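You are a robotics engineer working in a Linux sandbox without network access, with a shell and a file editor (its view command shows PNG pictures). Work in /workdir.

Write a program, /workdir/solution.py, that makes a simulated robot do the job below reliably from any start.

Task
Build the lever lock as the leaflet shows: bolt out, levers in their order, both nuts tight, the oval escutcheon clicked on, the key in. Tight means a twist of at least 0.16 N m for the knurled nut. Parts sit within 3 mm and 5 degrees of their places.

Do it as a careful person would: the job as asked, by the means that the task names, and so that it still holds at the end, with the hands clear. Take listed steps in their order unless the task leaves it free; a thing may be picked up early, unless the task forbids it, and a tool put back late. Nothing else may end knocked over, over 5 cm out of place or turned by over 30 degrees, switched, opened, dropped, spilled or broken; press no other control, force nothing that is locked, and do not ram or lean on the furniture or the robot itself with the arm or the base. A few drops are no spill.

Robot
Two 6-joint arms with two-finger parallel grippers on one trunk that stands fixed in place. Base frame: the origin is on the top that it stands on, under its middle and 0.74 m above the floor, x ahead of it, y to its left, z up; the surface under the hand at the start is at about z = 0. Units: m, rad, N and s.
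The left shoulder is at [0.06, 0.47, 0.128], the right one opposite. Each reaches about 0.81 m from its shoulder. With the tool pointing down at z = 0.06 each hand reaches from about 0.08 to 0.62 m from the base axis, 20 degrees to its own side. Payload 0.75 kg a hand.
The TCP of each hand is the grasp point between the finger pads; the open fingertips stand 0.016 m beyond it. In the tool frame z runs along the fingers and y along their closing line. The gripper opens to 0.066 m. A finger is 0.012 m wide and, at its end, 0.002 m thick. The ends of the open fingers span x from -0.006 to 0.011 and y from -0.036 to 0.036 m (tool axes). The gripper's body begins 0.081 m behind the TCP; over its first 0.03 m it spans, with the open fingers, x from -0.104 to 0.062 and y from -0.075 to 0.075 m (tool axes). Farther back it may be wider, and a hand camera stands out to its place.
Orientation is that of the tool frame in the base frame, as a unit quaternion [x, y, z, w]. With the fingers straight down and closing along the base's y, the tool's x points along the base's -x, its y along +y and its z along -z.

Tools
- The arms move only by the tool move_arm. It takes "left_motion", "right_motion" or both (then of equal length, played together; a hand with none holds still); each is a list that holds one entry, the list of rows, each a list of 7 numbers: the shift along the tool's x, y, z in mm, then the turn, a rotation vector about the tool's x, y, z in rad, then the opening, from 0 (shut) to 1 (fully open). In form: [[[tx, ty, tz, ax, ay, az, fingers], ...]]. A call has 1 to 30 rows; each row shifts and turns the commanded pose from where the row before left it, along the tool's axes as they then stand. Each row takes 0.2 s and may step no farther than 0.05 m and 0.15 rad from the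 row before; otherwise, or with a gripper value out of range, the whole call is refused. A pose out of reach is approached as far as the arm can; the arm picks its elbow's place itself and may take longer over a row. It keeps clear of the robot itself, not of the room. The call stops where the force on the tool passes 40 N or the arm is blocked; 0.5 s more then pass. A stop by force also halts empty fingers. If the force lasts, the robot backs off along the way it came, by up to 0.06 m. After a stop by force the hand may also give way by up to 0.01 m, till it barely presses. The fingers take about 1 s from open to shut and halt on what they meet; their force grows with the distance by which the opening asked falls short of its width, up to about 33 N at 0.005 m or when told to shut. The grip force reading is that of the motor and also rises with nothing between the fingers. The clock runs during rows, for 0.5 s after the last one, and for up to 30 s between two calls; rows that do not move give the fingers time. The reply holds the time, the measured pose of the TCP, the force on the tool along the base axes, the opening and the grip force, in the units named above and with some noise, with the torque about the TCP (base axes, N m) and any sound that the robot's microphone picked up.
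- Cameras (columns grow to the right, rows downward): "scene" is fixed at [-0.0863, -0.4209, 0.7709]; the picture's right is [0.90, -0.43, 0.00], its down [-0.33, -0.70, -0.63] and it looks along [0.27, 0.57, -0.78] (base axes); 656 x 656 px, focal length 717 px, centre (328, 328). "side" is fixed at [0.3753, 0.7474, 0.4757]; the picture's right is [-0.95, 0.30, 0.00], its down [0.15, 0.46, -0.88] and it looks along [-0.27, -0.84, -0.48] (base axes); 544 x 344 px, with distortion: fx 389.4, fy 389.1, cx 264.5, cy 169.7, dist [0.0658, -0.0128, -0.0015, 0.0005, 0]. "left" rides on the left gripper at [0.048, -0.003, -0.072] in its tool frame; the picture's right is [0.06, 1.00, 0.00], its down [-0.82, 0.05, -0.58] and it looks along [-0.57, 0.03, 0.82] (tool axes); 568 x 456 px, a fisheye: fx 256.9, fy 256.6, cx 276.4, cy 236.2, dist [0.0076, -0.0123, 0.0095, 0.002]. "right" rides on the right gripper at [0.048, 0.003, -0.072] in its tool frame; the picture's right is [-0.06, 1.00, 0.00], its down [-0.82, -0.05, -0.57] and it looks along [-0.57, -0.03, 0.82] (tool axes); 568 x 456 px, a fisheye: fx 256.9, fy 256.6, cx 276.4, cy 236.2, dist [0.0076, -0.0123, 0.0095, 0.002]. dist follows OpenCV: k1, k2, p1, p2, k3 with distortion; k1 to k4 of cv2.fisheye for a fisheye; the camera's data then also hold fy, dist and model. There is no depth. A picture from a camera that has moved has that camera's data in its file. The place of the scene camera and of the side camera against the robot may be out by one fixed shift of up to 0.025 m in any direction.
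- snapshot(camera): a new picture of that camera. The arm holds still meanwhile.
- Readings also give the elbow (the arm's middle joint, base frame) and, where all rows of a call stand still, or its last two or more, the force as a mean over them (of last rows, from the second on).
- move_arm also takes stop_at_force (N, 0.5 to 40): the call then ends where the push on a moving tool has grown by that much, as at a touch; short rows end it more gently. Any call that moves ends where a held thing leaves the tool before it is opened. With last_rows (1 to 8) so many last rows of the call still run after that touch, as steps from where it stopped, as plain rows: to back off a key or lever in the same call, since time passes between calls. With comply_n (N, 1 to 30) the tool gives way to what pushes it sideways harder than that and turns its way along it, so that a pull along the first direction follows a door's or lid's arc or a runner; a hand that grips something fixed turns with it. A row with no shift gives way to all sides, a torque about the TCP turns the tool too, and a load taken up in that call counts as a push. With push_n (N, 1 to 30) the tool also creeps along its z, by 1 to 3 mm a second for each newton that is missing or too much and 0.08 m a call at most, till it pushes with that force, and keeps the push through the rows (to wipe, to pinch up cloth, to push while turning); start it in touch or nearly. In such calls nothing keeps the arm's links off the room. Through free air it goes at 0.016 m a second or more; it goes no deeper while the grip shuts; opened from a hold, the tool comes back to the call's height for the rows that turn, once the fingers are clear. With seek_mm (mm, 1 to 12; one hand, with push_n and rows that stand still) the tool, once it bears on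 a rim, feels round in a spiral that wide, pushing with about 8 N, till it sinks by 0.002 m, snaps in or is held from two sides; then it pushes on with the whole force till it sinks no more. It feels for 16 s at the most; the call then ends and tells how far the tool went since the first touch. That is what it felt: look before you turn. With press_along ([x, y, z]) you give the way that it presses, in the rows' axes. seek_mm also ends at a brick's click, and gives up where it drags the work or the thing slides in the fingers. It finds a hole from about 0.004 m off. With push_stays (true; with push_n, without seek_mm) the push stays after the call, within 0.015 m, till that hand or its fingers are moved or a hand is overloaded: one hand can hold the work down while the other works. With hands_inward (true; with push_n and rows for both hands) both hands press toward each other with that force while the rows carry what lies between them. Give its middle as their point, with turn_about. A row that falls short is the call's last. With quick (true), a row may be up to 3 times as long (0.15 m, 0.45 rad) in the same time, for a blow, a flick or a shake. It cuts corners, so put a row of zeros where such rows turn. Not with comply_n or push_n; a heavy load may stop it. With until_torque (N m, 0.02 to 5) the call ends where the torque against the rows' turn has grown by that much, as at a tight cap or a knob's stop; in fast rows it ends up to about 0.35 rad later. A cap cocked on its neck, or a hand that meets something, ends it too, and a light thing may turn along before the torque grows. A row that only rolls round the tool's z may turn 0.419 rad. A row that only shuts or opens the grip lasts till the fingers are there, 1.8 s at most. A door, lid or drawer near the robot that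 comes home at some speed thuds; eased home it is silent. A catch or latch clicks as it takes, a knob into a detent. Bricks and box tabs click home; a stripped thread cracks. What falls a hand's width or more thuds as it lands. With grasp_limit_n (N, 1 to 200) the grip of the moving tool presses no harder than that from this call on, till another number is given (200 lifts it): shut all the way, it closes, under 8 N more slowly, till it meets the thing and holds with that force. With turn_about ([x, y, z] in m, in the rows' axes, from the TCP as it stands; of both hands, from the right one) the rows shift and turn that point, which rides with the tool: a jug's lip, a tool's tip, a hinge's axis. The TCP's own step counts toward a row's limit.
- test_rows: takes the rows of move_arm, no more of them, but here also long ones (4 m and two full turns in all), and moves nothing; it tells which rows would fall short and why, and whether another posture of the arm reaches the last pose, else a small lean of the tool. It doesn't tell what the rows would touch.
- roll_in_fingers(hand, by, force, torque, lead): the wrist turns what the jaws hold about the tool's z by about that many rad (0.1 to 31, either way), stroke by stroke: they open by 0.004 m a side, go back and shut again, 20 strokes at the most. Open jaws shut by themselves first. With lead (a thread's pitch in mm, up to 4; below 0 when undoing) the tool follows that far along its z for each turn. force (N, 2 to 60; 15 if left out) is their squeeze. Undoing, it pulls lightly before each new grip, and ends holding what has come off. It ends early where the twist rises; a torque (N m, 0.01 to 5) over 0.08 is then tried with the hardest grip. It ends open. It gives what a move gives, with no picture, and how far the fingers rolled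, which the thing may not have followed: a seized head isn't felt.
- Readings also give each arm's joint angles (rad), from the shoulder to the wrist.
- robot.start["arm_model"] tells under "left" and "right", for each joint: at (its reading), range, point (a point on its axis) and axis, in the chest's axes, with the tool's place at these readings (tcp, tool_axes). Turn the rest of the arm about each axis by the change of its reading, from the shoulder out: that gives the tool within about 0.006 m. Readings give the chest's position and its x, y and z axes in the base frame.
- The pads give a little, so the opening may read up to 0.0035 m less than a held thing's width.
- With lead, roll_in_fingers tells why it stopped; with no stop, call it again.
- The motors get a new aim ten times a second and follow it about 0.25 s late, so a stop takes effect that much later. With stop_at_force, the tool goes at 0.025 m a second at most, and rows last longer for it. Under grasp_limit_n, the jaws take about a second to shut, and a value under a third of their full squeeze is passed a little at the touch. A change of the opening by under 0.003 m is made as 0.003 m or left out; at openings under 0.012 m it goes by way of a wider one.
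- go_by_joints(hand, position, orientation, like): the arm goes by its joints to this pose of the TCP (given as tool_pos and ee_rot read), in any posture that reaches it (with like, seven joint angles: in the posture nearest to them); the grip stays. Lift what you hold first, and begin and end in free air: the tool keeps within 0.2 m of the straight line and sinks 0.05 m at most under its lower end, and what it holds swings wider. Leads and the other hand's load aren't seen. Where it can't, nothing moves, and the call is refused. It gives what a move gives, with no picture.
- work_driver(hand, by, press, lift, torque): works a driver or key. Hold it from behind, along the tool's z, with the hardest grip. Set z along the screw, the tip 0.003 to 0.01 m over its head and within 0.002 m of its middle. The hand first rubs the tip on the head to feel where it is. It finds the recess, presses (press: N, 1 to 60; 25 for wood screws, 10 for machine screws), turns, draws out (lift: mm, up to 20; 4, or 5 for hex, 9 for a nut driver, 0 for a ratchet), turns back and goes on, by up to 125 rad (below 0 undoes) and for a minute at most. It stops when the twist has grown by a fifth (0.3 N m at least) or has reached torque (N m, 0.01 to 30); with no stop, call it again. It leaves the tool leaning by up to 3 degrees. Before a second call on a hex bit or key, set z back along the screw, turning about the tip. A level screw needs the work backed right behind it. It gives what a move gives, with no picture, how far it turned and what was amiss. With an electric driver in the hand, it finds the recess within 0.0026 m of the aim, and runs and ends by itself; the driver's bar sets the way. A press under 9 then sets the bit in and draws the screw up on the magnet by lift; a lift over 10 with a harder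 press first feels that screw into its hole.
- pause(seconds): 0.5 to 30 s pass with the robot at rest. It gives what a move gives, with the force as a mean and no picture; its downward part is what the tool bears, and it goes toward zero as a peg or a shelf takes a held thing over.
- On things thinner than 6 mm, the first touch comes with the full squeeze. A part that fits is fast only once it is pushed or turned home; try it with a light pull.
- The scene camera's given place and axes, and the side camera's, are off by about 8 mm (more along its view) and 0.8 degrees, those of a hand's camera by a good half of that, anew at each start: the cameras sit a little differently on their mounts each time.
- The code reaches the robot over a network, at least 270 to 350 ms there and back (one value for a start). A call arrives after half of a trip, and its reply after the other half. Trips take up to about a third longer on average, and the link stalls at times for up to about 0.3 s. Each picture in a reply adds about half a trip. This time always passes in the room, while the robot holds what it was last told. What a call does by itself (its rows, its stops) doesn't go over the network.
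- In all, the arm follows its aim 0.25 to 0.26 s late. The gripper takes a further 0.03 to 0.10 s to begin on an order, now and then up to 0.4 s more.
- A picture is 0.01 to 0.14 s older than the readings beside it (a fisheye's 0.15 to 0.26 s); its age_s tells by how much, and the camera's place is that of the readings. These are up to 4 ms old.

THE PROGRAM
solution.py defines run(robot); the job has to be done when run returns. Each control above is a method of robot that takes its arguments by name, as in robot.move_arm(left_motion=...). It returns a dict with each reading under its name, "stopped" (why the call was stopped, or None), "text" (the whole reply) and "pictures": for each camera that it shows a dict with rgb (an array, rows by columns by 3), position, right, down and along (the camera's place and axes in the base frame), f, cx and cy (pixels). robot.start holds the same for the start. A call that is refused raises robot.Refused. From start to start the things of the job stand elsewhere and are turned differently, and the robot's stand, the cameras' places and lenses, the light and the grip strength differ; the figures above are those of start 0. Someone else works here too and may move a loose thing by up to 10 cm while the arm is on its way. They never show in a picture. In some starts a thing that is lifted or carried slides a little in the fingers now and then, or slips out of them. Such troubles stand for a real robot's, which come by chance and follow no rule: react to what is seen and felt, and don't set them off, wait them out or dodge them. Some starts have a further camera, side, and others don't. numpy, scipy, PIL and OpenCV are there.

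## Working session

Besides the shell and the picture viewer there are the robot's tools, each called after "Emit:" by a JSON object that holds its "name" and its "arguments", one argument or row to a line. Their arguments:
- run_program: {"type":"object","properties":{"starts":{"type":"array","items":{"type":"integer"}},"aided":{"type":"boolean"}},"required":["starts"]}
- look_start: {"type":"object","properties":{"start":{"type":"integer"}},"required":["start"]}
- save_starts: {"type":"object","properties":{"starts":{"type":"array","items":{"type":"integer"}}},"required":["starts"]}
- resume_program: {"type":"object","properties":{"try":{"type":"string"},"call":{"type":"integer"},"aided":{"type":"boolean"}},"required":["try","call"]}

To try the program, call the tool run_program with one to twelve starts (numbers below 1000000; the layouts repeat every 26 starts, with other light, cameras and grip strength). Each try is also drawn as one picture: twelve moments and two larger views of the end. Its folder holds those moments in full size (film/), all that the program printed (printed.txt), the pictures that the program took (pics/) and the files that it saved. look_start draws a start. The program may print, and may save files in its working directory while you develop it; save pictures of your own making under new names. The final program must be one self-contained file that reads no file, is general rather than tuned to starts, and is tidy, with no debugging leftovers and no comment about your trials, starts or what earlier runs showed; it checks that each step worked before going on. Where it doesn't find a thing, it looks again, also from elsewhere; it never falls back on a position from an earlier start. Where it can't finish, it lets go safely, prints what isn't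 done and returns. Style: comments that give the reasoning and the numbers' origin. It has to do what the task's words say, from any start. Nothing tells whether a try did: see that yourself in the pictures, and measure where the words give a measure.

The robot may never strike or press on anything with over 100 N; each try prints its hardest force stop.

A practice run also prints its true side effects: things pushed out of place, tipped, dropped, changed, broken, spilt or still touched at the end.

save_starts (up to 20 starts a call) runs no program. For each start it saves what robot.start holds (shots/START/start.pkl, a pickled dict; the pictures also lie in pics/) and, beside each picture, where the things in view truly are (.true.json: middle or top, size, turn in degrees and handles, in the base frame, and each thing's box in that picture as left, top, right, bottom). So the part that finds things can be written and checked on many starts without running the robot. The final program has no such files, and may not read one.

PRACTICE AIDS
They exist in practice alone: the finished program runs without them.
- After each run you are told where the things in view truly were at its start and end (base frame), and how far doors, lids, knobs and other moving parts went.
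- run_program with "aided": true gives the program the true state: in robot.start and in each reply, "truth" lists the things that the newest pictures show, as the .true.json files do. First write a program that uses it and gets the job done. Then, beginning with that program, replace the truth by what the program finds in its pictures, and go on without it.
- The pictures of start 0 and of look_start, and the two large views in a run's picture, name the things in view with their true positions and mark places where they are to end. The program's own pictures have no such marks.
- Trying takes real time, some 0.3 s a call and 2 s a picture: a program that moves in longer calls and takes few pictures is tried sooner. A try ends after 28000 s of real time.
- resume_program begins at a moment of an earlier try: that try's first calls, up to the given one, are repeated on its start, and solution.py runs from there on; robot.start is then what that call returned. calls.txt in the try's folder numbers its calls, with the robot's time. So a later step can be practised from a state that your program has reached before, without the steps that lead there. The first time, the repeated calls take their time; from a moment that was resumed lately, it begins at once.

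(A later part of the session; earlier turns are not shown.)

```bash
cd /workdir; cat src/k_planning.py src/g_relief.py
```

```text
# --------------------------------------------------------------------------------------
# Planning: how to take a part, and where to set it down if it has to be taken anew
# --------------------------------------------------------------------------------------

LOOK = 45                           # the hand looks at a part from this far above its grip
STEEPEST = 54                       # leaning more, the hand's camera would be on the table

# Places on the board and the table where a part may be set down if nothing else lies there.
STAGES = [(-5, -105), (-10, -150), (20, -200), (90, -150), (90, -90), (90, -20), (90, 40), (-95, -60), (-95, 0),
          (-95, 60), (31, 190), (-44, 190), (60, -345), (-20, -345), (-175, 60), (60, 340)]


def upward(tool):
    """The way off a part: as straight up as the pads allow. One mm of height."""
    way = Z - tool[2, 1] * tool[:3, 1]
    return way / way[2]


def above(tool, height):
    return pose(height * upward(tool)) @ tool


def lean_of(tool):
    return 180 - tilt_of(tool)


def strain(arm, tool, height, opening=WIDEST):
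    """A cost for the arm's posture at the tool's pose and that high over it; infinite out of reach."""
    q = arm.solve(tool, opening=opening)
    high = None if q is None else arm.solve(above(tool, height), q, opening=opening)
    if high is None or abs(high[5] - q[5]) > 1:
        return np.inf
    tight = 0.7 - high[2], 0.5 - q[4], abs(q[5]) - 2.8, (22 - arm.clearance(q, opening)) / 40
    return 10 * np.maximum(tight, 0).sum() + lean_of(tool) / 30


class Take:
    """A way to take a part: `hold` is the tool's pose in the frame of the part once that has
    been turned by `alike`. If it is to be taken anew, it is let go at `put` and then lies at `ends`."""

    def __init__(self, arm, grip, alike, hold, opening, cost):
        self.arm, self.grip, self.alike, self.hold, self.opening, self.cost = arm, grip, alike, hold, opening, cost
        self.put = self.ends = None

    @property
    def rough(self):
        """Whether it only serves to get the part into the open."""
        return self.put is None and not self.grip.final


def bite(part, at, tool, rise, margin=-0.7):
    """How the pads meet the part if the hand has to rise that much; their very rims do not count."""
    return pinch(carry(inverse(above(tool, max(rise, 0))) @ at, part.shape.skin), margin)


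def wariness(part, tool):
    """A cost for a grip like those that have failed; after two, it is not tried again."""
    return (0, 3, np.inf)[min(sum(max(gap(tool, failed)) < 12 for failed in part.failures), 2)]


def takes(arm, part, at, relief, rest=None, brink=np.eye(4)):
    """The ways, best first, in which the arm can take the part at that pose without touching
    anything else, so that it can then be seated or, with `rest`, be set down that way or on a
    brink of it."""
    found = []
    steepest = STEEPEST + tilt_of(brink) / 3                # on end, it keeps the hand farther from the table
    # Round parts and thin ones are taken with level pads. Of a round one's turns, every second will do.
    is_round = len(part.alike) > 2
    alikes = part.alike[::2] if is_round and abs(at[2, 2]) > 0.95 else part.alike
    for grip in (grip for grip in part.grips if grip.final or rest is not None):
        for hold in (hold for hold in grip.holds if lean_of(hold if rest is None else rest @ brink @ hold) < steepest):
            for alike in alikes:
                tool = at @ alike @ hold
                if lean_of(tool) > STEEPEST or abs(tool[2, 1]) > (0.14 if is_round or grip.clear < 0 else 0.6):
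                    continue
                for spare in (16, 10, 5, 3):
                    openings = (grip.width - 2, min(grip.width + spare, WIDEST))
                    touch = relief.rise(tool, openings, 1)
                    rise = max(touch + grip.clear, 0)
                    if rise <= grip.give and (grip.clear > 0 or bite(part, at, tool, touch)[0] > grip.width - 3):
                        tool = above(tool, rise)
                        cost = grip.cost + strain(arm, tool, LOOK, openings[1]) + 8 / spare + rise / 3
                        cost += 1.5 * (relief.rise(tool, openings, 4) > 0) + wariness(part, tool)
                        found.append(Take(arm, grip, alike, inverse(at @ alike) @ tool, openings[1], cost))
                        break
    return sorted((take for take in found if take.cost < np.inf), key=lambda take: take.cost)


def seating(arm, part, hold, width, relief, leeway=0):
    """The best (cost, seat, height of letting go) for a part that is held that way. A hold is never
    quite as planned; for that, it may be let go `leeway` mm higher."""
    options = [(np.inf, part.seat, 0)]
    for alike in part.alike:
        tool = part.seat @ alike @ hold
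        drop = max(relief.rise(tool, (width - 3, width + 3)) + 0.3, 0)
        if drop <= part.drop + 1 + leeway and lean_of(tool) < STEEPEST + leeway:
            # The nearer the camera is to the part's origin, its hole or tip, the better it guides.
            far = np.linalg.norm((hold @ arm.mount)[:3, 3])
            cost = strain(arm, tool, part.entry + 10) + drop / 3 + far / 15
            options.append((cost, part.seat @ alike, max(min(drop, part.drop), drop - 1)))
    return min(options, key=lambda option: option[0])


def setting(arm, put, hold, width, relief, most=5):
    """A cost for setting a part down at `put` that is held that way; it may drop `most` mm."""
    tool = put @ hold
    drop = max(relief.rise(tool, (width - 3, min(width + 10, WIDEST)), 3) + 0.3, 0)
    return strain(arm, tool, 25) + drop if drop < most else np.inf


def stages(part, rest, relief):
    """The poses at which the part can lie on bare, level ground with room round it."""
    for spot in STAGES:
        on_board = beyond_board(np.array(spot)) < 0
        level = 0 if on_board else TABLE
        for yaw in range(0, 360, 30):
            put = part.lying(turn(Z, yaw) @ rest, spot, level)
            corners = carry(put, part.shape.corners)
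            if relief.under(corners, 12).max() <= level and (not on_board or beyond_board(corners).max() < -8):
                yield put


def plan_direct(scene, part, at, relief, tries=8):
    """The best way to take the part from that pose straight to its seat, or None. The case is
    on the left arm's side, and the right arm, stretched that far, moves by jerks of some mm. But
    the key's holder may be out of the left arm's reach."""
    arms = scene.arms if part.name == "key" else [scene.left]
    options = [take for arm in arms for take in takes(arm, part, at, relief)[:tries]]
    for take in options:
        take.cost += seating(take.arm, part, take.hold, take.grip.width, relief)[0] + 5 * (take.arm is scene.right)
    return min((take for take in options if take.cost < np.inf), key=lambda take: take.cost, default=None)


def plan_staging(scene, part, rest, relief, brink=np.eye(4)):
    """The best way to set the part down in that rest, or on a brink from which it topples into
    it, at a place from which it can go on."""
    ready = tilt_of(rest) < 45 or part.name == "key"       # from there it is to go straight to its seat
    firsts = [take for arm in scene.arms for take in takes(arm, part, part.pose, relief, rest, brink)[:5]]
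    best, known = None, {}
    for put in stages(part, rest, relief) if firsts else ():
        cost, take = min(((take.cost + setting(take.arm, put @ brink, take.hold, take.grip.width, relief), take)
                          for take in firsts), key=lambda option: option[0])
        if cost >= (best[0] if best else np.inf):
            continue
        # An upright round part is the same at any turn, so its place alone tells what can follow.
        key = np.round(put[:3, 3] if ready and len(part.alike) > 2 else put, 1).tobytes()
        if key not in known:
            nexts = [plan_direct(scene, part, put, relief, 1)] if ready else \
                    [take for arm in scene.arms for way in part.brinks or [np.eye(4)]
                     for take in takes(arm, part, put, relief, np.eye(4), way)]
            known[key] = min((take.cost for take in nexts if take), default=np.inf)
        if cost + known[key] < (best[0] if best else np.inf):
            best = cost + known[key], take, put
    if best:
        _, take, put = best
        take.put, take.ends = put @ brink, put
        return take


def rough_grips(part, relief):
    """Yields (cost, tool, width, opening) for grips from above, at any turn and any place along the
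    part, at which the pads meet two opposite sides of it."""
    for yaw, pitch, roll in grid(range(0, 360, 10), (0, 25, -25), range(-30, 31, 15)):
        axes = downward(*part.middle, yaw, pitch) @ turn(X, roll)
        points = carry(inverse(axes) @ part.pose, part.shape.skin)
        for x in np.arange(points[:, 0].min() + 4, points[:, 0].max() - 3, 4):
            place = np.array([x - PAD, 0, points[np.abs(points[:, 0] - x) < 5, 2].max() + 4 - TIP])
            size, place[1], _ = pinch(points - place, 0)
            tool = axes @ pose(place)
            for spare in (spare for spare in (14, 8, 4) if size + spare < WIDEST):
                touch = max(relief.rise(tool, (size - 3, size + spare), 1), 0)
                width, _, askew = bite(part, part.pose, tool, touch)
                if width < 2 or askew > 35:
                    continue
                # On their way down, or a little to either side, the pads should meet much the same.
                most = max(wide + 2 * abs(middle) for wide, middle, _ in
                           (bite(part, part.pose, tool, touch + up, 2) for up in (0, 7, 14)))
                least = min(bite(part, part.pose, tool @ shift(aside), touch)[0] for aside in (4, -4))
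                if most < min(least + 7, size + spare - 2):
                    cost = most - least + askew / 5 + abs(x) / 15 + max(width - 36, 0) / 6 + 12 / spare + abs(pitch) / 25
                    if roll:        # level tips can go by the ground; others should be well past the edges
                        cost += 1 + 4 * (bite(part, part.pose, tool, touch, -2.5)[0] < width - 2)
                    yield cost, above(tool, max(touch - 1.2, 0)), width, size + spare
                    break


def plan_clearing(scene, part, relief):
    """The best way to get a part that lies askew or hemmed in out into the open, or None."""
    found = (Take(arm, Grip((0, 0, 0), Y, width, 0, final=False, clear=-1.2), np.eye(4), inverse(part.pose) @ tool, opening,
                  cost + strain(arm, tool, LOOK, opening) + wariness(part, tool) + 2 * (arm is scene.right))
             for cost, tool, width, opening in sorted(rough_grips(part, relief), key=lambda grip: grip[0]) for arm in scene.arms)
    return min(itertools.islice((take for take in found if take.cost < np.inf), 40), key=lambda take: take.cost, default=None)


def plan(scene, part):
    """The next take, or None. A part that cannot go straight to its seat, as it lies too far off
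    or the wrong way, is first set down elsewhere; leaning from one side to the other in between,
    a hand turns it by up to a quarter turn. Where even that fails, it is moved as it lies."""
    relief = scene.relief(part, planning=True)
    part.pose = relief.settled(part.shape, part.pose)
    take = plan_direct(scene, part, part.pose, relief)
    for rest in sorted(part.rests, key=tilt_of)[part.name == "key":]:      # the key cannot stand on its tip
        for brink in [np.eye(4)] + (part.brinks if tilt_of(rest) < 1 else []):
            take = take or plan_staging(scene, part, rest, relief, brink)
    return take or plan_clearing(scene, part, relief)

# --------------------------------------------------------------------------------------
# Keeping clear: a map of heights, and points on the hand that have to stay above it
# --------------------------------------------------------------------------------------

class Relief:
    """The height of everything on the table in 1 mm cells, also widened by some margins. The
    hand's body is to keep at least `berth` mm to the side of it."""
    CORNER = np.array([-360, -640])
    CELLS = grid(np.arange(860), np.arange(1240), [0]).reshape(1240, 860, 3)[..., :2].astype(np.int16) + CORNER.astype(np.int16)

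    def __init__(self, ground, things, berth):
        self.berth, heights = berth, np.full(ground.shape, TABLE, np.float32)
        bodies = [(carry(T, prism.corners), prism, T) for shape, T in things for prism in shape.prisms]
        for corners, prism, T in sorted(bodies, key=lambda body: body[0][:, 2].max()):
            if tilt_of(T @ prism.frame) < 3:
                rings = [carry(T @ prism.frame, np.c_[ring, np.full(len(ring), prism.z1)])[:, :2] for ring in prism.rings]
            else:
                rings = [cv2.convexHull(corners[:, :2].astype(np.float32))[:, 0]]
            cv2.fillPoly(heights, [np.round(8 * (ring - self.CORNER)).astype(np.int32) for ring in rings],
                         float(corners[:, 2].max()), shift=3)
        self.maps = {0: np.maximum(heights, ground)}

    def under(self, points, margin):
        if margin not in self.maps:
            self.maps[margin] = widen(self.maps[0], margin) if margin > 0 else -widen(-self.maps[0], -margin)
        cells = np.clip(np.round(points[:, :2] - self.CORNER).astype(int), 0, (859, 1239))
        return self.maps[margin][cells[:, 1], cells[:, 0]]

    def lowered(self, shape, T):
        """That pose, raised or lowered till the shape touches what is under it."""
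        points = carry(T, shape.skin)
        return shift(z=(self.under(points, -2) - points[:, 2]).max()) @ T

    def settled(self, shape, T):
        """The same, but only as far as a picture may be mistaken about heights."""
        lowered = self.lowered(shape, T)
        return lowered if abs(lowered - T)[2, 3] < 3 else T

    def rise(self, tool, openings, margin=0, load=(), floor=TABLE):
        """How far the hand has to rise for its fingers, at the openings and between them, and for the
        points of its load to be just clear of what is within `margin` of them. The body stays 4 mm up."""
        openings = np.linspace(min(openings), max(openings), int(np.ptp(openings) / (5 + 2 * margin) + 1.99))
        near = carry(tool, np.vstack([side for opening in openings for side in both_fingers(FINGER, opening)]
                                     + [np.reshape(load, (-1, 3))]))
        far = carry(tool, BODY)
        return max((np.maximum(self.under(near, margin), floor) - near[:, 2]).max(),
                   (self.under(far, max(self.berth, margin)) - far[:, 2]).max() + 4)


def route(arm, target, relief, load=()):
    """Joint angles that take the hand up, over all that is on the way, and down to the target.
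    If the hand's long side would sweep into something tall, the wrist rolls first or last,
    or the hand goes by way of the open space over the case."""
    goal = arm.solve(target, room=0.3)
    if goal is None:
        return None
    start, openings = arm.tool, (arm.opening, arm.fingers)
    low, up, down = min(start[2, 3], target[2, 3]), [arm.q], [goal]
    for height in low + np.array([0, 10, 20, 35, 50, 75, 100, 140, 190]):
        # At the edge of its reach, an end cannot go as high as that, and stays as high as it got.
        up = arm.line(shift(z=max(height - start[2, 3], 0)) @ start, arm.q, 20) or up
        down = arm.line(shift(z=max(height - target[2, 3], 0)) @ target, goal, 20) or down
        a, b = up[-1], down[-1]
        vias = [[], [np.r_[b[:5], a[5]]], [np.r_[a[:5], b[5]]]]
        hub = arm.solve(shift(z=height) @ DOWN)
        if height > 100 and hub is not None:
            vias.append([np.r_[hub[:5], a[5]], np.r_[hub[:5], b[5]]])
        for via in vias:
            across = [q for c, d in zip([a] + via, via + [b])
                      for q in np.linspace(c, d, int(np.abs((d - c) * np.maximum(LEVERAGE, 130)).max() / 9) + 2)]
            tools = [arm.tool_at(q) for q in across]
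            if min(map(arm.clearance, across)) < min(arm.clearance(a), arm.clearance(b), 20) - 1:
                continue
            # Near its ends the way may be as tight as the ends themselves are. Far from them it
            # stays over any low part, in case that is not where it was seen.
            free = [min(gap(T, end)[0] + gap(T, end)[1] for end in (start, target)) for T in tools]
            if all(relief.rise(T, openings, 9 if room > 30 else 2, load, 20 if room > 60 else TABLE) < -min(8, room / 3)
                   for T, room in zip(tools, free)):
                return up + across + down[-2::-1] + [goal]
    return None
```

```bash
cd /workdir; cat src/l_finding.py src/h_search.py; ls runs/026_start131 runs/026_start131/pics | head -30
```

```text
# --------------------------------------------------------------------------------------
# Finding the parts
# --------------------------------------------------------------------------------------

# From these places (x, y, pitch), 180 mm up, the hand cameras cover the board and its surroundings.
LOOKOUTS = {"right": [(110, -195, 0), (130, -310, 0), (-60, -250, 10)],
            "left": [(140, -10, 0), (140, 170, 0), (-60, 160, 8)]}
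PLAUSIBLE, CERTAIN = 0.5, 0.9       # ratings: the least at which a part may be there, and one beyond doubt


def look_from(scene, arm, tool):
    """A list with the picture from that pose; an empty one if the hand has no way there."""
    arm.fingers = WIDEST
    try:
        scene.travel(arm, tool)
    except NoWay:
        return []
    return [scene.look(arm)]


def overlook(scene, arm, offset=(0, 0, 0)):
    """Pictures from the arm's lookouts, all shifted by the offset."""
    views = []
    for x, y, pitch in LOOKOUTS[arm.hand]:
        tool = shift(*offset) @ downward(x, y, 180, 0, pitch)
        if strain(arm, tool, 0) < np.inf and scene.relief(planning=True).rise(tool, (WIDEST,), 9) < -8:
            views += look_from(scene, arm, tool)
    return views


def looks(scene, spot, height):
    """Yields pictures of the spot from that high over it, each from another side."""
    relief, sides = scene.relief(planning=True), []
    for arm in scene.arms:
        options = []
        for yaw, pitch in grid(range(-180, 180, 30), (0, 15, 30), [0])[:, :2]:
            # The camera stands 40 mm aside, as flat metal glares when it is seen from straight above.
            tool = pose(spot) @ downward(0, 0, 0, yaw, pitch) @ shift(-8, 0, -height)
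            cost = strain(arm, tool, 20)
            if cost < 6 and relief.rise(tool, (WIDEST,), 9) < -8:
                options.append((cost + pitch / 15 + abs(arm.solve(tool, opening=WIDEST)[5] - arm.q[5]), yaw, tool))
        for _, yaw, tool in sorted(options, key=lambda option: option[0]):
            if all(abs(wrap(yaw - side)) > 75 for side in sides):
                sides.append(yaw)
                yield from look_from(scene, arm, tool)


def search(scene, part, foregrounds, empty=()):
    """Gives the part the likeliest pose in the foregrounds away from the `empty` spots, or none.
    Places at which known things lie are tried last: it may have fallen on one of them."""
    part.pose, best = None, PLAUSIBLE
    relief, things = scene.relief(), scene.things()
    for known in (things, []):
        for spot in candidates(part, *top_view(foregrounds, known), 6):
            for found in examine(part, spot, foregrounds, relief, things, [])[:1]:
                middle = carry(found.pose, part.shape.middle)
                if found.rating > best and all(np.linalg.norm(middle - other) > 12 for other in empty):
                    part.pose, best = part.levelled(found.pose), found.rating
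            if best > CERTAIN or (in_holder(part, part.pose) and not part.upset):
                break
        if part.pose is not None:
            return


def survey(scene):
    """Finds the case, the leaflet and, roughly, all parts. Those that are the most distinct come
    first, so that they are not taken for others."""
    views = []
    for arm in (scene.right, scene.left):
        views += [scene.find_case(arm)] + overlook(scene, arm)
    scene.leaflet = find_leaflet(views)
    foregrounds = [Foreground(view, scene.ground()) for view in views]
    order = ("cap", "lever", "bolt", "escutcheon", "block", "nut", "key", "comb")
    for part in sorted(scene.parts, key=lambda part: order.index(part.name.split()[-1])):
        search(scene, part, foregrounds)


def inspect(scene, part):
    """Looks closely at where the part is thought to be, from more sides till it is clear how it
    lies. Tells whether it is there."""
    spot, foregrounds, best = carry(part.pose, part.mark), [], None
    for view in itertools.islice(looks(scene, part.middle, 62), 3):
        foregrounds.append(Foreground(view, scene.ground()))
        best, *others = examine(part, spot, foregrounds, scene.relief(part), scene.things(part), [part.pose])
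        rival = max((other.rating for other in others if part.apart(other.pose, best.pose)[1] > 30), default=0)
        enough = CERTAIN if part.upset and len(foregrounds) == 1 else PLAUSIBLE + 0.1
        if best.rating > max(rival + 0.1, enough) or (best.rating < PLAUSIBLE and len(foregrounds) > 1):
            break
    if best is None or best.rating < PLAUSIBLE:
        return False
    part.pose = part.levelled(best.pose)
    return True


def find(scene, part):
    """Makes sure where the part is: by a close look at where it was seen last, else by pictures
    of all round there, else by pictures of the whole table, taken from new places each time."""
    empty = [] if part.pose is None else [part.middle]
    if empty and inspect(scene, part):
        return
    for offset in [None] * len(empty) + [(0, 0, -20), (-35, 40, 0), (30, -45, 20)]:
        if offset is None:
            views = list(itertools.islice(looks(scene, empty[0], 150), 3))
        else:
            views, empty = [view for arm in (scene.right, scene.left) for view in overlook(scene, arm, offset)], []
        foregrounds = [Foreground(view, scene.ground()) for view in views]
        for _ in range(3 if views else 0):
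            search(scene, part, foregrounds, empty)
            if part.pose is None:
                break
            if in_holder(part, part.pose) or inspect(scene, part):
                return
            empty.append(part.middle)
    part.pose, part.failures = None, []
    raise Trouble("the %s was not found" % part.name)

# --------------------------------------------------------------------------------------
# Searching: what stands out from the bare board and table, and which part lies there how
# --------------------------------------------------------------------------------------

def beyond_board(points):
    x, y = points[..., 0], points[..., 1]
    return np.maximum.reduce([BOARD[0] - x, x - BOARD[1], BOARD[2] - y, y - BOARD[3]])


# Places all over the work area, 2 mm apart, at half the height of a part that lies there.
SPOTS = grid(np.arange(-240, 290, 2.0), np.arange(-440, 380, 2.0), [6]).reshape(410, 265, 3)
SPOTS[..., 2] += TABLE * (beyond_board(SPOTS) > 0)

# Colours as logarithms of brightness, red / green and green / blue, against the grey table:
# the usual value and its spread, as measured in hand pictures under many lights.
WOOD, GLARE, SHADE = np.array([(0, 0.15, 0.18), (0.55, 0, -0.04), (-0.9, 0.05, 0.18)])
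PAINT, GREY = (0.6, 0.2, 0.17), (0.35, 0.2, 0.17)
COLOURS = {"red": ((0.1, 0.62, 0.02), PAINT), "white": (GLARE, GREY), "blue": ((0.03, -0.3, -0.44), PAINT),
           "black": ((-0.4, 0.03, 0), GREY), "green": ((-0.08, -0.52, 0.38), PAINT), "purple": ((0.1, 0.34, -0.53), PAINT),
           "steel": ((0.3, 0, -0.04), (0.7, 0.1, 0.12)), "blued": ((-0.25, 0, -0.07), (0.7, 0.08, 0.09)),
           "brass": ((-0.05, 0.15, 0.48), (0.5, 0.12, 0.16))}


def likeness(colour, name):
    """From 0 to 1. Glare washes a paint out in part, and brass altogether; shade deepens a paint."""
    usual, spread = COLOURS[name]
    tones = [(1 - 0.6 * wash, usual + wash * (GLARE - usual)) for wash in ((0, 0.33, 0.66, 1) if name == "brass" else (0, 0.3))]
    tones += [(0.7, 1.5 * np.array(usual) + SHADE)] * (spread == PAINT)
    return np.max([weight * np.exp(-(((colour - tone) / spread) ** 2).sum(-1)) for weight, tone in tones], axis=0)


def silhouette(view, things):
    covered = np.zeros_like(view.free)
    for shape, T in things:
        for prism in shape.prisms:
            pixels = np.round(16 * np.clip(view.project(carry(T, prism.corners)), -999, 1999)).astype(np.int32)
            n = len(pixels) // 2
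            for face in [pixels[n:]] + [pixels[[i, (i + 1) % n, (i + 1) % n + n, i + n]] for i in range(n)]:
                cv2.fillPoly(covered, [face], 1, shift=4)
    return covered


class Foreground:
    """For each pixel of a view: its colour, how much it stands out from the bare ground
    (0 to 1), and whether it shows a place at which a loose part could be."""

    def __init__(self, view, ground):
        height, width = view.free.shape
        pixels = grid(np.arange(width), np.arange(height), [0]).reshape(height, width, 3)[..., :2]
        upper, lower = (view.on_level(pixels, z) for z in (0, TABLE))
        board = beyond_board(upper) < 0
        near = (view.free > 0) & (np.linalg.norm(lower - view.eye, axis=2) < 2.2 * (view.eye[2] - TABLE))
        self.open = near.copy()
        for z in (TABLE + 1, 0, 15, 30, *range(50, int(view.eye[2]), 25)):
            cells = np.clip(view.on_level(pixels, z)[..., :2] - Relief.CORNER, 0, (859, 1239)).astype(int)
            self.open &= (ground[cells[..., 1], cells[..., 0]] < z) | (board & (z < 0))
        light = np.log(view.smoothed + 8)
        colour = np.dstack([light.mean(2), light[..., 0] - light[..., 1], light[..., 1] - light[..., 2]])
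        surfaces = [(self.open & board, WOOD), (self.open & ~board & (beyond_board(lower) > 0), 0 * WOOD)]
        most, own = max(surfaces, key=lambda surface: surface[0].sum())
        self.colour = colour = colour - (np.median(colour[most], axis=0) - own).astype(np.float32)
        differences, wide = [], (int(560 / view.eye[2] ** 0.5),) * 2
        for surface, bare in surfaces:
            bare = np.median(colour[surface], axis=0) if surface.sum() > 3000 else bare
            # Shadows are soft, so the bare ground's colour is the local mean of what is like it.
            for limits in ((0.5, 0.08, 0.12), (0.2, 0.05, 0.07), (0.12, 0.04, 0.05)):
                like = (surface & (np.abs(colour - bare) < limits).all(2))[..., None].astype(np.float32)
                total, count = (cv2.blur(cv2.blur(image, wide), wide) for image in (colour * like, like))
                bare = (total + 0.01 * bare) / (count[..., None] + 0.01)
            off = (colour - bare) / (0.25, 0.05, 0.06)
            off[..., 0] = np.maximum(off[..., 0], -0.55 * off[..., 0])      # darker may be a shadow
            differences.append((off ** 2).sum(2))
        # Along the board's edge, either ground will do, and so will the wood of its dark side.
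        side = (((colour - WOOD) / (1.5, 0.1, 0.12)) ** 2).sum(2) + 9 * (colour[..., 0] > WOOD[0] + 0.15)
        edge = (beyond_board(upper) > -4) & (np.minimum(beyond_board(upper), beyond_board(lower)) < 4)
        difference = np.where(edge, np.minimum.reduce([*differences, side]), np.where(board, *differences))
        self.stands_out = (difference ** 2 / (difference ** 2 + 1)).astype(np.float32)
        # The board's own edges would speak for any long, thin part, so they are not counted.
        self.view = copy.copy(view)
        self.view.free, self.view.maps = view.free.copy(), {}
        for z, level in ((0, upper), (TABLE, lower)):
            self.view.free[(np.abs(beyond_board(level)) < (view.eye[2] - z) / 130) & ((z == 0) | ~board)] = 0


def top_view(foregrounds, things):
    """The foregrounds laid together over SPOTS, without the things that are known: how much
    each spot stands out, and its colour."""
    total, colour, count = 0, 0, 1e-3
    for foreground in foregrounds:
        view = foreground.view
        unknown = (foreground.open & (widen(silhouette(view, things), 2) == 0)).astype(np.float32)
        pixels = view.project(SPOTS)
        weight = view.sample(unknown, pixels) * unit(view.eye - SPOTS)[..., 2] ** 3
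        total = total + weight * view.sample(foreground.stands_out, pixels)
        colour = colour + weight[..., None] * view.sample(foreground.colour, pixels)
        count = count + weight
    return total / (count + 0.05), colour / count[..., None]


def find_leaflet(views):
    """The middle and direction of the leaflet's foot. Of all places for it, this is the one at
    which its white margin is the most brighter than what lies just outside."""
    def contrast(poses, inner, outer):
        total = 0
        for view in views:
            light = np.log(view.smoothed.min(2) + 8)
            a, b = (view.project(np.array([carry(T, points) for T in poses])) for points in (inner, outer))
            total = total + (np.clip(view.sample(light, a) - view.sample(light, b), -0.4, 0.4)
                             * view.is_free(a) * view.is_free(b)).sum(1)
        return total

    def placed(x, y, yaw):
        return shift(x, y, TABLE) @ turn(Z, yaw)

    slope = unit((LEAFLET[0], 0, LEAFLET[2]))
    foot = grid([0], np.arange(-150, 151, 10), [0])
    feet = grid(np.arange(130, 290, 2), [0], np.arange(-15, 15.1, 0.75))
    x, _, yaw = feet[contrast([placed(*place) for place in feet], foot + 4 * slope, foot - 4 * X).argmax()]
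    sides = np.array([up * slope + side * LEAFLET[1] / 2 * Y for up in range(5, 100, 5) for side in (1, -1)])
    inward = -np.sign(sides * Y)
    feet = [(*carry(placed(x, 0, yaw), along * Y)[:2], yaw) for along in range(-130, 131, 2)]
    return feet[contrast([placed(*place) for place in feet], sides + 4 * inward, sides - 4 * inward).argmax()]


def candidates(part, stands_out, colour, count):
    """The spots that look most like the part's mark."""
    size = np.clip(np.ptp(part.shape.corners[:, :2], axis=0).min() / 6, 2.5, 12)
    merit = cv2.GaussianBlur((stands_out * likeness(colour, part.colour)).astype(np.float32), (0, 0), size)
    merit -= 0.5 * cv2.GaussianBlur(merit, (0, 0), 3 * size)
    peaks = np.argwhere((merit == widen(merit, 9)) & (merit > 0.04))
    spots = [SPOTS[i, j] for i, j in sorted(peaks, key=lambda peak: -merit[tuple(peak)])[:count]]
    # Standing in its holder, the key is too thin and too tall to show in a view from the top.
    return [np.r_[HOLDER, 40.0]] * (part.name == "key") + spots


def postures(part, spot, relief):
    """The ways in which the part may lie at the spot, in groups of (how far it may be tilted from
    them, poses): flat in each of its rests, or leaning on the board's edge."""
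    at_edge = abs(beyond_board(spot)) < np.ptp(part.shape.corners, axis=0).max() / 2 + 15
    edge = np.cross(Z, [beyond_board(spot + way) - beyond_board(spot) for way in (X, Y, Z)])
    levels = relief.under(spot + grid([-12, 0, 12], [-12, 0, 12], [0]), 2)
    levels = {*levels[levels < 42], *((0.0, TABLE) if at_edge else ())} or {TABLE}      # higher is the robot
    for rest in part.stances[part.name == "key":]:        # the key cannot stand on its tip
        turns = [turn(Z, yaw) @ rest for yaw in range(0, 360 // (len(part.alike) if abs(rest[2, 2]) > 0.95 else 1), 10)]
        # Of the key, the bow, the shank or the bit may be what stands out.
        for along in (-5, 20, 45) if part.name == "key" else (0,):
            places = [(turned, spot + along * turned[:3, 2]) for turned in turns]
            for level in levels:
                yield 1, [part.lying(turned, at, level) for turned, at in places]
            if part.name == "key" and part.upset:       # it is long enough to lean on anything near it
                poses = [relief.lowered(part.shape, part.lying(turn(np.cross(Z, turned[:3, 2]), lean) @ turned, at, 0))
                         for turned, at in places for lean in (-24, -12, 12, 24)]
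                yield 6, [T for T in poses if unrest(part, T, relief) < 1.5]
            elif at_edge:
                yield 6, [part.lying(turn(edge, lean) @ turned, at, TABLE) for turned, at in places for lean in (9, 20, 31)]


def leanings(part, T, relief):
    """Poses like that one in which the part leans, whichever way, on what is under it."""
    middle = pose(carry(T, part.shape.middle))
    return [relief.lowered(part.shape, middle @ turn(turn(Z, way + yaw_of(T))[:3, 0], lean) @ turn(Z, yaw) @ inverse(middle) @ T)
            for way, lean, yaw in grid(range(0, 360, 45), (10, 22, 35, 50, 65), (-10, 0, 10))]


def in_holder(part, T):
    return part.name == "key" and T is not None and np.linalg.norm(T[:2, 3] - HOLDER) < 10 and tilt_of(T) < 10


def unrest(part, T, relief):
    """By how many mm the part would be sunk into what is under it, hang in the air, or have its
    weight too far out to stay up."""
    points, weight = carry(T, part.shape.skin), carry(T, (part.mark + part.shape.middle) / 2)
    clear = points[:, 2] - relief.under(points, 2)
    sunk, hanging = (relief.under(points, -2) - points[:, 2]).max(), max(clear.min(), 0)
    borne = points[clear < hanging + 4].astype(np.float32)
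    within = cv2.pointPolygonTest(cv2.convexHull(borne[:, :2].copy()), (float(weight[0]), float(weight[1])), True)
    return max(sunk - 1, 0) + max(hanging - 1, 0) + np.clip(0.15 * (weight[2] - borne[:, 2].min()) - within - 2, 0, 5)


def own_colour(part, T, foregrounds, things):
    """How much the mark of a part at that pose shows its colour (0 to 1); 0.3 if it is not in view."""
    heights = np.clip((0.5, part.shape.corners[:, 2].max()), part.mark[2] - 10, part.mark[2] + 10)
    mark = carry(T, grid(*(middle + np.arange(-6, 7, 2) for middle in part.mark[:2]), np.linspace(*heights, 4)))
    values = [np.full(4, 0.3)]
    for foreground in foregrounds:
        view, pixels = foreground.view, foreground.view.project(mark)
        own = view.sample(silhouette(view, [(part.shape, T)]) * foreground.open, pixels, cv2.INTER_NEAREST) > 0
        values.append(likeness(view.sample(foreground.colour, pixels)[own & ~view.hidden(mark, things, 5)], part.colour))
    return np.concatenate(values).mean()


def rate(part, found, foregrounds, relief, things):
    """Rates a fit by its edges, by how much more its silhouette stands out than a narrow ring
    round it, by the colour at its mark, by stray edges on its plain faces, and by whether the
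    part could rest like that. A part rates 0.65 to 1.2, an empty place below 0.45."""
    inside, outside, strays = [], [], [np.zeros(40)]
    for foreground in foregrounds:
        view = foreground.view
        own, bare = silhouette(view, [(part.shape, found.pose)]), silhouette(view, things) == 0
        ring = widen(own, 5) > widen(own, 1)
        # Where another thing is, the picture stands out in any case, which tells nothing either way.
        inside.append(np.where(bare, foreground.stands_out, 0.5)[(own > 0) & foreground.open])
        outside.append(np.where(bare, foreground.stands_out, 0)[ring & foreground.open])
        index, pixels, _, _ = view.outline(part.shape, found.pose)
        pixels, drawn = np.round(pixels).astype(np.int32), 1 - own
        drawn[pixels[:, 1], pixels[:, 0]] = 1
        if part.shape.painted[index].any():     # what painted lines enclose may be patterned
            cv2.fillConvexPoly(drawn, cv2.convexHull(pixels[part.shape.painted[index]]), 1)
        strays.append(view.edge_maps(0).max(0)[(widen(drawn, 3) == 0) & (view.free > 0)] / 255)
    inside, outside, stray = (sum(map(np.sum, values)) / max(sum(map(len, values)), 1) for values in (inside, outside, strays))
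    # An empty seat can show the same edges as a filled one, so there the colour counts double.
    seated, colour = part.is_seated(found.pose, part.pinned), own_colour(part, found.pose, foregrounds, things)
    in_view = min(found.count / 50, 1)      # a mere glimpse past the fingers fits anything
    found.rating = in_view * (found.support + 0.5 * (inside - outside - stray)) - (4 if seated else 2) * max(0.25 - colour, 0)
    if not seated and not in_holder(part, found.pose):
        found.rating -= 0.04 * unrest(part, found.pose, relief)
    # Seen on edge, a part is a mere line, of which there are many.
    found.rating -= 0.15 * any(tilt_of(found.pose @ inverse(perch)) < 30 for perch in part.perches)
    # What could not be taken may be something else that looks like it.
    skin = carry(found.pose, part.shape.skin)
    found.rating -= min(0.08 * sum(np.linalg.norm(skin - tool[:3, 3] - TIP * tool[:3, 2], axis=1).min() < 15
                                   for tool in part.failures), 0.24)
    return found


def examine(part, spot, foregrounds, relief, things, hints):
    """Rated fits of the part at the spot, best first. `hints` are poses at which it was seen."""
    around = spot + grid([-20, 0, 20], [-20, 0, 20], [0])
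    clear = [(f.view.sample(np.float32(f.open), f.view.project(around)).mean() ** 3 / np.linalg.norm(f.view.eye - spot) ** 2, f)
             for f in foregrounds]
    best = max(quality for quality, _ in clear)
    foregrounds = [f for quality, f in sorted(clear, key=lambda item: -item[0])[:3] if quality >= 0.15 * best]
    views = [f.view for f in foregrounds]
    things = [(shape, T) for shape, T in things if np.linalg.norm(carry(T, shape.corners) - spot, axis=1).min() < 100]

    def rated(T, tilt, aside=4):
        cov = doubt((aside, aside, 1 + 0.3 * tilt, tilt, tilt, 1.5 * aside), pose(part.shape.middle, T[:3, :3].T))
        return rate(part, fit(part.shape, T, views, cov, (5, 4, 3, 2, 1.5), others=things), foregrounds, relief, things)

    def best_of(groups, radius):
        guesses = []
        for tilt, poses in groups:
            slid = [slide(views[:2], part.shape, T, radius) for T in poses]
            slid = [(score - 0.02 * unrest(part, T, relief), T, tilt) for score, T in slid]
            guesses += sorted(slid, key=lambda guess: -guess[0])[:3]
        return [rated(T, tilt) for _, T, tilt in sorted(guesses, key=lambda guess: -guess[0])[:12]]

    fits = best_of(postures(part, spot, relief), np.clip(np.ptp(part.shape.corners, axis=0)[:2].min() / 4 + 9, 12, 24))
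    if part.name == "key" and np.linalg.norm(spot[:2] - HOLDER) < 15:       # the holder's slot takes it one way only
        fits.append(rated(shift(*HOLDER), 1.5))
    if part.upset:
        likeliest = []
        for T in hints + [found.pose for found in sorted(fits, key=lambda found: -found.support)]:
            if all(max(part.apart(T, other)) > 15 for other in likeliest):
                likeliest.append(T)
        fits += [rated(T, 6) for T in hints] + best_of([(6, leanings(part, T, relief)) for T in likeliest[:3]], 12)
        if np.linalg.norm((carry(part.seat, part.mark) - spot)[:2]) < 15:       # it may be in its place, or nearly
            fits += [rated(part.seat, 6), rated(part.seat, 0.5, 0.4)]
    return sorted(fits, key=lambda found: -found.rating)
runs/026_start131:
calls.txt
film
film.png
log.pkl
notes.txt
pics
printed.txt
solution.py

runs/026_start131/pics:
000_left.json
000_left.png
000_right.json
000_right.png
000_scene.json
000_scene.png
000_side.json
000_side.png
004_right.json
004_right.png
008_right.json
008_right.png
010_right.json
010_right.png
013_right.json
013_right.png
017_left.json
017_left.png
021_left.json
```

```bash
cd /workdir; cat src/j_scene.py src/n_steps.py; cat sh.py; cat s40.py
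```

```text
# --------------------------------------------------------------------------------------
# The scene: what is known of the table, and how the hand cameras keep it up to date
# --------------------------------------------------------------------------------------

# Hand poses in the base frame from which the case is looked for, and at which a hand waits.
STATIONS = {"left": [(260, 130, 200, 0), (300, 200, 230, -50), (230, 60, 250, 0)],
            "right": [(270, -180, 220, 90), (220, -130, 240, 70), (330, -130, 240, 110)]}
PARKS = {"left": (320, 430, 200), "right": (320, -430, 200)}

# The robot's own pole and shoulders, as round steps: place in the base frame, radius, height.
STANDS = [((0, 0), 52, 45), ((0, 0), 33, 92), ((0, 0), 20, 900),
          *(((60, y), radius, height) for y in (470, -470) for radius, height in [(112, -4), (66, 70), (45, 170)])]


def downward(x, y, z, yaw=0, pitch=0):
    return shift(x, y, z) @ turn(Z, yaw) @ turn(Y, pitch) @ DOWN


class Scene:
    def __init__(self, robot):
        self.robot = robot
        self.arms = self.left, self.right = Arm(robot, "left"), Arm(robot, "right")
        self.parts = kit()
        self.fixtures = Shape(fixture_prisms())
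        self.world = Shape(fixture_prisms() + board_prisms())
        self.leaflet = None         # its foot's middle and direction
        self.parked = set()

    def loose(self, but=None):
        return [(part.shape, part.pose) for part in self.parts if part.pose is not None and part is not but]

    def things(self, but=None):
        """All that may hide a part."""
        return [(self.fixtures, np.eye(4))] + self.loose(but)

    def ground(self):
        """The heights of the table, of the robot's pole and shoulders, and of the leaflet."""
        ground = np.full(Relief.CELLS.shape[:2], TABLE, np.float32)
        base = np.average([arm.state[:2] for arm in self.arms], 0, [1 / np.diag(arm.cov)[:2] ** 2 for arm in self.arms])
        for place, radius, height in STANDS:
            cv2.circle(ground, tuple(int(c) for c in base + place - Relief.CORNER), radius, height, -1)
        if self.leaflet is not None:
            x, y, yaw = self.leaflet
            behind, along = ((Relief.CELLS - (x, y)) @ turn(Z, yaw)[:2, :2]).transpose(2, 0, 1)
            height = np.minimum((behind + 2) / LEAFLET[0], 1) * LEAFLET[2] * (np.abs(along) < LEAFLET[1] / 2 + 8)
            ground = np.maximum(ground, TABLE + height)
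        return ground.astype(np.float32)

    def relief(self, but=None, planning=False):
        """Plans keep a wider berth, so that they still hold when things are seen a little differently."""
        return Relief(self.ground(), [(self.world, np.eye(4))] + self.loose(but), 12 if planning else 5)

    def park(self, arm):
        if arm not in self.parked:
            target = pose(arm.state[:3]) @ downward(*PARKS[arm.hand])
            if arm.mount is None:   # it starts high above everything
                arm.reach(target)
            else:
                self.move(arm, target)
            self.parked.add(arm)

    def use(self, arm):
        """Only one hand at a time is over the board."""
        self.park(self.right if arm is self.left else self.left)
        self.parked.discard(arm)

    def move(self, arm, target):
        self.carry_along(arm)
        load = carry(inverse(arm.hold), arm.held.shape.points[::3]) if arm.held else ()
        path = route(arm, target, self.relief(arm.held), load)
        if path is None:
            raise NoWay("no clear way for the %s hand" % arm.hand)
        if not arm.follow(path):
            raise Trouble("the %s hand was stopped on its way" % arm.hand)

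    def travel(self, arm, target):
        self.use(arm)
        self.move(arm, target)

    def find_case(self, arm):
        """First bearings for an arm: its fingers tell how its camera sits, the case where it is."""
        self.use(arm)
        best = 0
        for station in STATIONS[arm.hand]:
            arm.reach(pose(arm.state[:3]) @ downward(*station))
            view = arm.snapshot()
            fingers = find_fingers(view, arm.chain.forward(arm.q), arm.opening)
            if fingers.support > best:
                best, arm.mount = fingers.support, inverse(fingers.pose) @ view.pose
            if best < 0.85 and station != STATIONS[arm.hand][-1]:
                continue
            # The case is the one large blue-green thing on the table.
            spots = grid(np.arange(50, 480, 4), np.arange(-250, 400, 4), [24]).reshape(-1, 108, 3) + arm.state[:3]
            pixels = arm.place(view).project(spots)
            red, green, _ = view.sample(view.smoothed, pixels).transpose(2, 0, 1)
            teal = np.clip((green - red) / (green + red + 20), -0.1, 0.2) * view.is_free(pixels)
            teal = cv2.blur(teal, (23, 29)) - cv2.blur(teal, (41, 47))
            arm.state[:2] -= spots.reshape(-1, 3)[teal.argmax(), :2]
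            view.pose = arm.tool @ arm.mount
            case = Shape(case_prisms())
            guesses = sweep(view, case, [shift(z=z) @ turn(Z, a) for z in (-15, 0, 15) for a in range(-8, 9, 2)], 36, 3)
            cov = arm.doubts()[1]
            found = max((fit(self.world, T @ shift(*nudge), [view], cov, (8, 6, 4, 3, 2, 1.5), np.eye(4))
                         for _, T in guesses for nudge in ((0, 0), (3, 3), (-3, -3))), key=lambda f: f.support)
            if found.support > 0.55:
                arm.learn(view, found)
                return view
        raise Trouble("the case was not found")

    def look(self, arm):
        """A picture from where the hand is; the case and the board in it tell where that is."""
        view = arm.place(arm.snapshot())
        self.carry_along(arm)
        others, cov = [(part.cover, part.pose) for part in self.parts if part.pose is not None], arm.doubts()[1]
        found = fit(self.world, np.eye(4), [view], cov, (6, 4, 3, 2, 1.5), others=others)
        if found.support < 0.7 and found.count > 40:
            # The board can slide, and a fit can lock on to the wrong side of a wall: look farther afield.
            starts = sweep(view, self.world, [shift(z=z) for z in (-4, 0, 4)], 16, others=others, keep=3)
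            wide = arm.doubts(UPSET)[1]
            rival = max((fit(self.world, T, [view], wide, prior=np.eye(4), others=others) for _, T in starts),
                        key=lambda f: f.support, default=found)
            if rival.support > max(found.support + 0.04, 0.46) + 6 / found.count:
                arm.cov, found = arm.cov + UPSET, rival
        if found.support > 0.4 + 4 / max(found.count, 1):
            arm.learn(view, found)
            self.carry_along(arm)
        return view

    def carry_along(self, arm):
        if arm.held:
            arm.held.pose = arm.tool @ inverse(arm.hold)

    def track(self, part, views, guess, sigmas, radius=12):
        """Fits a part near where it is expected; `sigmas` tell how near, in the world's axes."""
        others, middle = self.things(part), pose(part.shape.middle)
        cov = doubt(sigmas, middle @ pose(axes=guess[:3, :3].T))
        turns = [guess @ middle @ turn(guess[2, :3], a * sigmas[5]) @ inverse(middle) for a in (-1, 0, 1)]
        starts = [guess] + [T for _, T in sweep(views[-1], part.shape, turns, radius, others=others, keep=2)]
        return max((fit(part.shape, T, views, cov, prior=guess, others=others) for T in starts), key=lambda f: f.support)

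    def fix(self, part):
        """Makes a seated part one of the fixed things by which the hands take their bearings."""
        prisms = [prism.moved(part.seat) for prism in part.shape.prisms]
        self.fixtures, self.world = Shape(self.fixtures.prisms + prisms), Shape(self.world.prisms + prisms)
        part.pose = None

# --------------------------------------------------------------------------------------
# The leaflet's steps
# --------------------------------------------------------------------------------------

TWIST = 0.25                        # N m; 0.16 is asked for, and the reading is good to about 0.05


def check_seat(scene, arm, part, pinned):
    """Makes sure that the part is down in its place; if one picture leaves doubt, by more.
    Gives the pose at which it is seen."""
    seat = min((part.seat @ alike for alike in part.alike), key=lambda T: gap(T, part.pose)[1])
    views = []
    for view in itertools.chain([scene.look(arm)], looks(scene, carry(seat, part.shape.middle), 62)):
        views.append(view)
        found = scene.track(part, views, seat, *((ON_ITS_PINS, 8) if pinned else (ON_A_RIM, 16)))
        # The edges might be those of the lever below or of the comb's pocket, but not the colour.
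        colour = own_colour(part, found.pose, [Foreground(view, scene.ground())], scene.things(part))
        part.pose, part.placed = found.pose, found.support > 0.45 and colour > 0.12 and part.is_seated(found.pose, pinned)
        if part.placed:
            part.pose = seat
            return found.pose
        if len(views) == 3:
            break
    raise Trouble("the %s is not down in its place" % part.name)


def place(scene, arm, part):
    """From the hand into the lock. A nut stays in the fingers, on top of its stud."""
    if arm is None:                 # it seems to have got there by itself
        scene.use(scene.left)
        check_seat(scene, scene.left, part, part.pinned)
        return
    seat, drop = lead_in(scene, arm)
    arm.heard = ""
    if part.name == "nut":
        arm.held, part.placed = None, True
        return
    if part.name == "bolt":
        # The levers' gates only go over its stump if it is right out, with its slot's end at the pivot.
        arm.reach(shift(0, 1.2, drop) @ seat @ arm.hold, stride=2, touching=True)
    let_go(scene, arm, 12 if part.name in ("cap", "key") else 3)       # there is little room in the case
    if part.name != "escutcheon":
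        check_seat(scene, arm, part, part.pinned)


def screw_down(scene, nut):
    """Rolls the nut down its stud, about six turns, till it holds against the twist and a further
    try gets no farther than the pads slip."""
    arm, width, has_held = scene.left, nut.grips[0].width, False
    for _ in range(6):
        # The hand wanders a little with each stroke, so it is set true on the stud before each call.
        on_stud = shift(z=nut.pose[2, 3] - nut.seat[2, 3]) @ nut.seat
        tool = on_stud @ turn(Z, yaw_of(arm.tool @ DOWN)) @ nut.grips[0].holds[0]
        if gap(arm.tool, tool)[0] > 10:
            arm.fingers = width + 12
            scene.travel(arm, above(tool, 15))
        if arm.fingers > 0:
            arm.reach(tool, 1.0, stride=4)
        reply = arm.read(scene.robot.roll_in_fingers(hand=arm.hand, by=20, force=15, lead=PITCH, torque=TWIST))
        arm.fingers, arm.slack = arm.opening, np.zeros(6)
        if arm.opening < width + 4:     # a tight nut can lever the fingers off, so that they shut
            arm.grip(width + 12)
        sunk = min(reply["fingers rolled"] * PITCH / (2 * np.pi), on_stud[2, 3] - nut.seat[2, 3])
        found = scene.track(nut, [scene.look(arm)], shift(z=-sunk) @ on_stud, ON_ITS_PINS, 8)
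        nut.pose, nut.placed = found.pose, found.support > 0.4
        if not nut.placed:
            raise Trouble("the nut has come off its stud")
        if has_held and reply["fingers rolled"] < 4:
            withdraw(arm)
            arm.grip(WIDEST)
            try:
                return check_seat(scene, arm, nut, pinned=True)
            finally:                # it is on its thread, whatever is seen
                nut.placed = True
        has_held = "torque asked for" in (reply["stopped"] or "")
    raise Trouble("the nut does not come tight")


def click_on(scene, part):
    """The escutcheon may lie on the rim of its recess, which is only 0.7 mm wider all round. Two
    fingertips, set beside the ends of its slot, rub it in lightly and then press till it snaps."""
    arm = scene.left
    seen = check_seat(scene, arm, part, pinned=False)
    tips = min((downward(0, 0, 3, yaw) @ shift(-PAD, 0, -TIP) for yaw in (90, -90)),
               key=lambda T: strain(arm, part.pose @ T, 30) + gap(part.pose @ T, arm.tool)[1] / 90)
    if "snap" not in arm.heard:
        arm.fingers, on_it = 27, shift(*seen[:2, 3], part.seat[2, 3]) @ turn(Z, yaw_of(seen)) @ tips
        scene.travel(arm, above(on_it, 12))
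        scene.look(arm)
        arm.reach(above(on_it, 4), 1.0)
        arm.reach(above(on_it, -1.5), stride=3, touching=True)
        wiggle(arm, part.pose, tips, 3)
        for newtons in (15, 22, 28, 34):
            if "snap" not in arm.heard:
                arm.press(newtons)
        withdraw(arm)
        arm.grip(WIDEST)
    if "snap" not in arm.heard:
        raise Trouble("the escutcheon does not click on")
    check_seat(scene, arm, part, pinned=True)


def assemble(scene, part):
    """One step, taken up again from wherever the part has got to if something goes wrong."""
    for _ in range(12):
        try:
            for arm in scene.arms if part.upset else ():
                put_away(scene, arm)
            if not part.placed:
                place(scene, fetch(scene, part), part)
            if part.name == "nut":
                screw_down(scene, part)
            if part.name == "escutcheon":
                click_on(scene, part)
            return True
        except Trouble as trouble:
            print("Trouble:", trouble)
            part.upset = True
    return False


def run(robot):
    scene = Scene(robot)
    to_do = list(scene.parts)
    try:
        survey(scene)
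        while to_do and assemble(scene, to_do[0]):
            part = to_do.pop(0)
            if part.name == "cap":
                scene.fix(part)
    except (Trouble, robot.Refused) as trouble:
        print("Trouble:", trouble)
    for arm in scene.arms:
        try:
            put_away(scene, arm)
            scene.park(arm)
        except (Trouble, robot.Refused) as trouble:
            print("Trouble:", trouble)
    print("Not done: " + ", ".join(part.name for part in to_do) if to_do else "The lock is built.")
"""sh.py run:n[,n..] ... [-r raw] : fits drawn, cropped"""
from dev import *
ims=[]; raw='-r' in sys.argv; sc=3; cols=3; W=520
for a in sys.argv[1:]:
    if a.startswith('-c'): cols=int(a[2:])
    if a.startswith('-w'): W=int(a[2:])
for a in sys.argv[1:]:
    if a[0]=='-': continue
    r,ns=a.split(':'); L=log(r)
    for n in map(int,ns.split(',')):
        e=L[n-1]; v=viewof(e); items=[(KIT[i].shape,T) for i,T,s in e.get('fits',[])][-1:]
        if items and '-f' not in sys.argv:
            uv=v.project(carry(items[0][1],items[0][0].corners)); c=(uv.min(0)+uv.max(0))/2; h=min(max(np.ptp(uv,axis=0).max()/2+20,50),225)
            c=np.clip(c,h,np.array([568,456])-h); crop=(c[0]-h,c[1]-h,c[0]+h,c[1]+h)
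        else: crop=(56,0,512,456); h=228
        k=W/(2*h)
        for it in ([[]] if raw else [])+[items or [(WORLD,np.eye(4))]]:
            im=cv2.resize(overlay(v,it,k,crop),(W,W)); cv2.putText(im,f'{r[4:]}:{n}',(4,16),0,0.55,(0,255,255),2); ims.append(im)
while len(ims)%cols: ims.append(ims[0]*0)
cv2.imwrite('v/a.png',np.vstack([np.hstack(ims[i:i+cols]) for i in range(0,len(ims),cols)]))
# replay search on the three looks after a drop, then examine on later close pictures
from dev import *
import time
def truth_at(L,n,name):
    C=[t for x in L for t in x['rep'].get('truth') or [] if t['name']=='lever lock case'][0]
    T=[t for t in L[n-1]['rep'].get('truth') or [] if t['name']==tname(name)]
    return [(np.array(t['centre'])*1000-np.r_[np.array(C['centre'][:2])*1000,12],t['tilt']) for t in T]
def prep(run,n,name,L):
    sc=state_at(run,n,L); p=[p for p in sc.parts if p.name==name][0]; p.upset=True
    if name in('escutcheon','key','nut'): sc.fix(sc.parts[9])
    return sc,p
def tell(p,fs,tr):
    b=fs[0]; m=carry(b.pose,p.shape.middle); rv=[f for f in fs if p.apart(f.pose,b.pose)[1]>30][:1]
    return f"{b.rating:.2f} s{b.support:.2f} n{b.count:.0f} t{tilt_of(b.pose):.0f} err{np.round(m-tr[0][0]) if tr else np.round(m)} true t{tr[0][1] if tr else None} rival {[(round(float(f.rating),2),int(tilt_of(f.pose))) for f in rv]}"
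if __name__=='__main__':
  for a in sys.argv[1:]:
    run,name,ns=a.split(':'); L=log(run); name=name.replace('_',' '); mode=ns[0]; ns=[int(x) for x in ns[1:].split(',')]
    ns=[max(i+1 for i in range(n) if 'cam' in L[i]) for n in ns]
    sc,p=prep(run,ns[0],name,L); F=[Foreground(viewof(L[n-1]),sc.ground()) for n in ns]; tr=next((t for n in ns for t in [truth_at(L,n,name)] if t),[]); t0=time.time()
    if mode=='s':
        p.pose=None; G=sys.modules['dev'].__dict__; ex=G['examine']
        def examine2(part,spot,*r):
            fs=ex(part,spot,*r)
            if fs: print('    ',spot.round(),tell(p,fs,tr),flush=True)
            return fs
        G['examine']=examine2; search(sc,p,F); G['examine']=ex
        print(a,'search ->',None if p.pose is None else (np.round(p.middle-tr[0][0]),int(tilt_of(p.pose))),'%.0fs'%(time.time()-t0),flush=True)
    else:
        hint=[x for x in L[:ns[0]] if 'parts' in x][-1]['parts'][sc.parts.index(p)]
        fs=examine(p,carry(hint,p.mark),F,sc.relief(p),sc.things(p),[hint]); print(a,tell(p,fs,tr),'%.0fs'%(time.time()-t0),flush=True)
```

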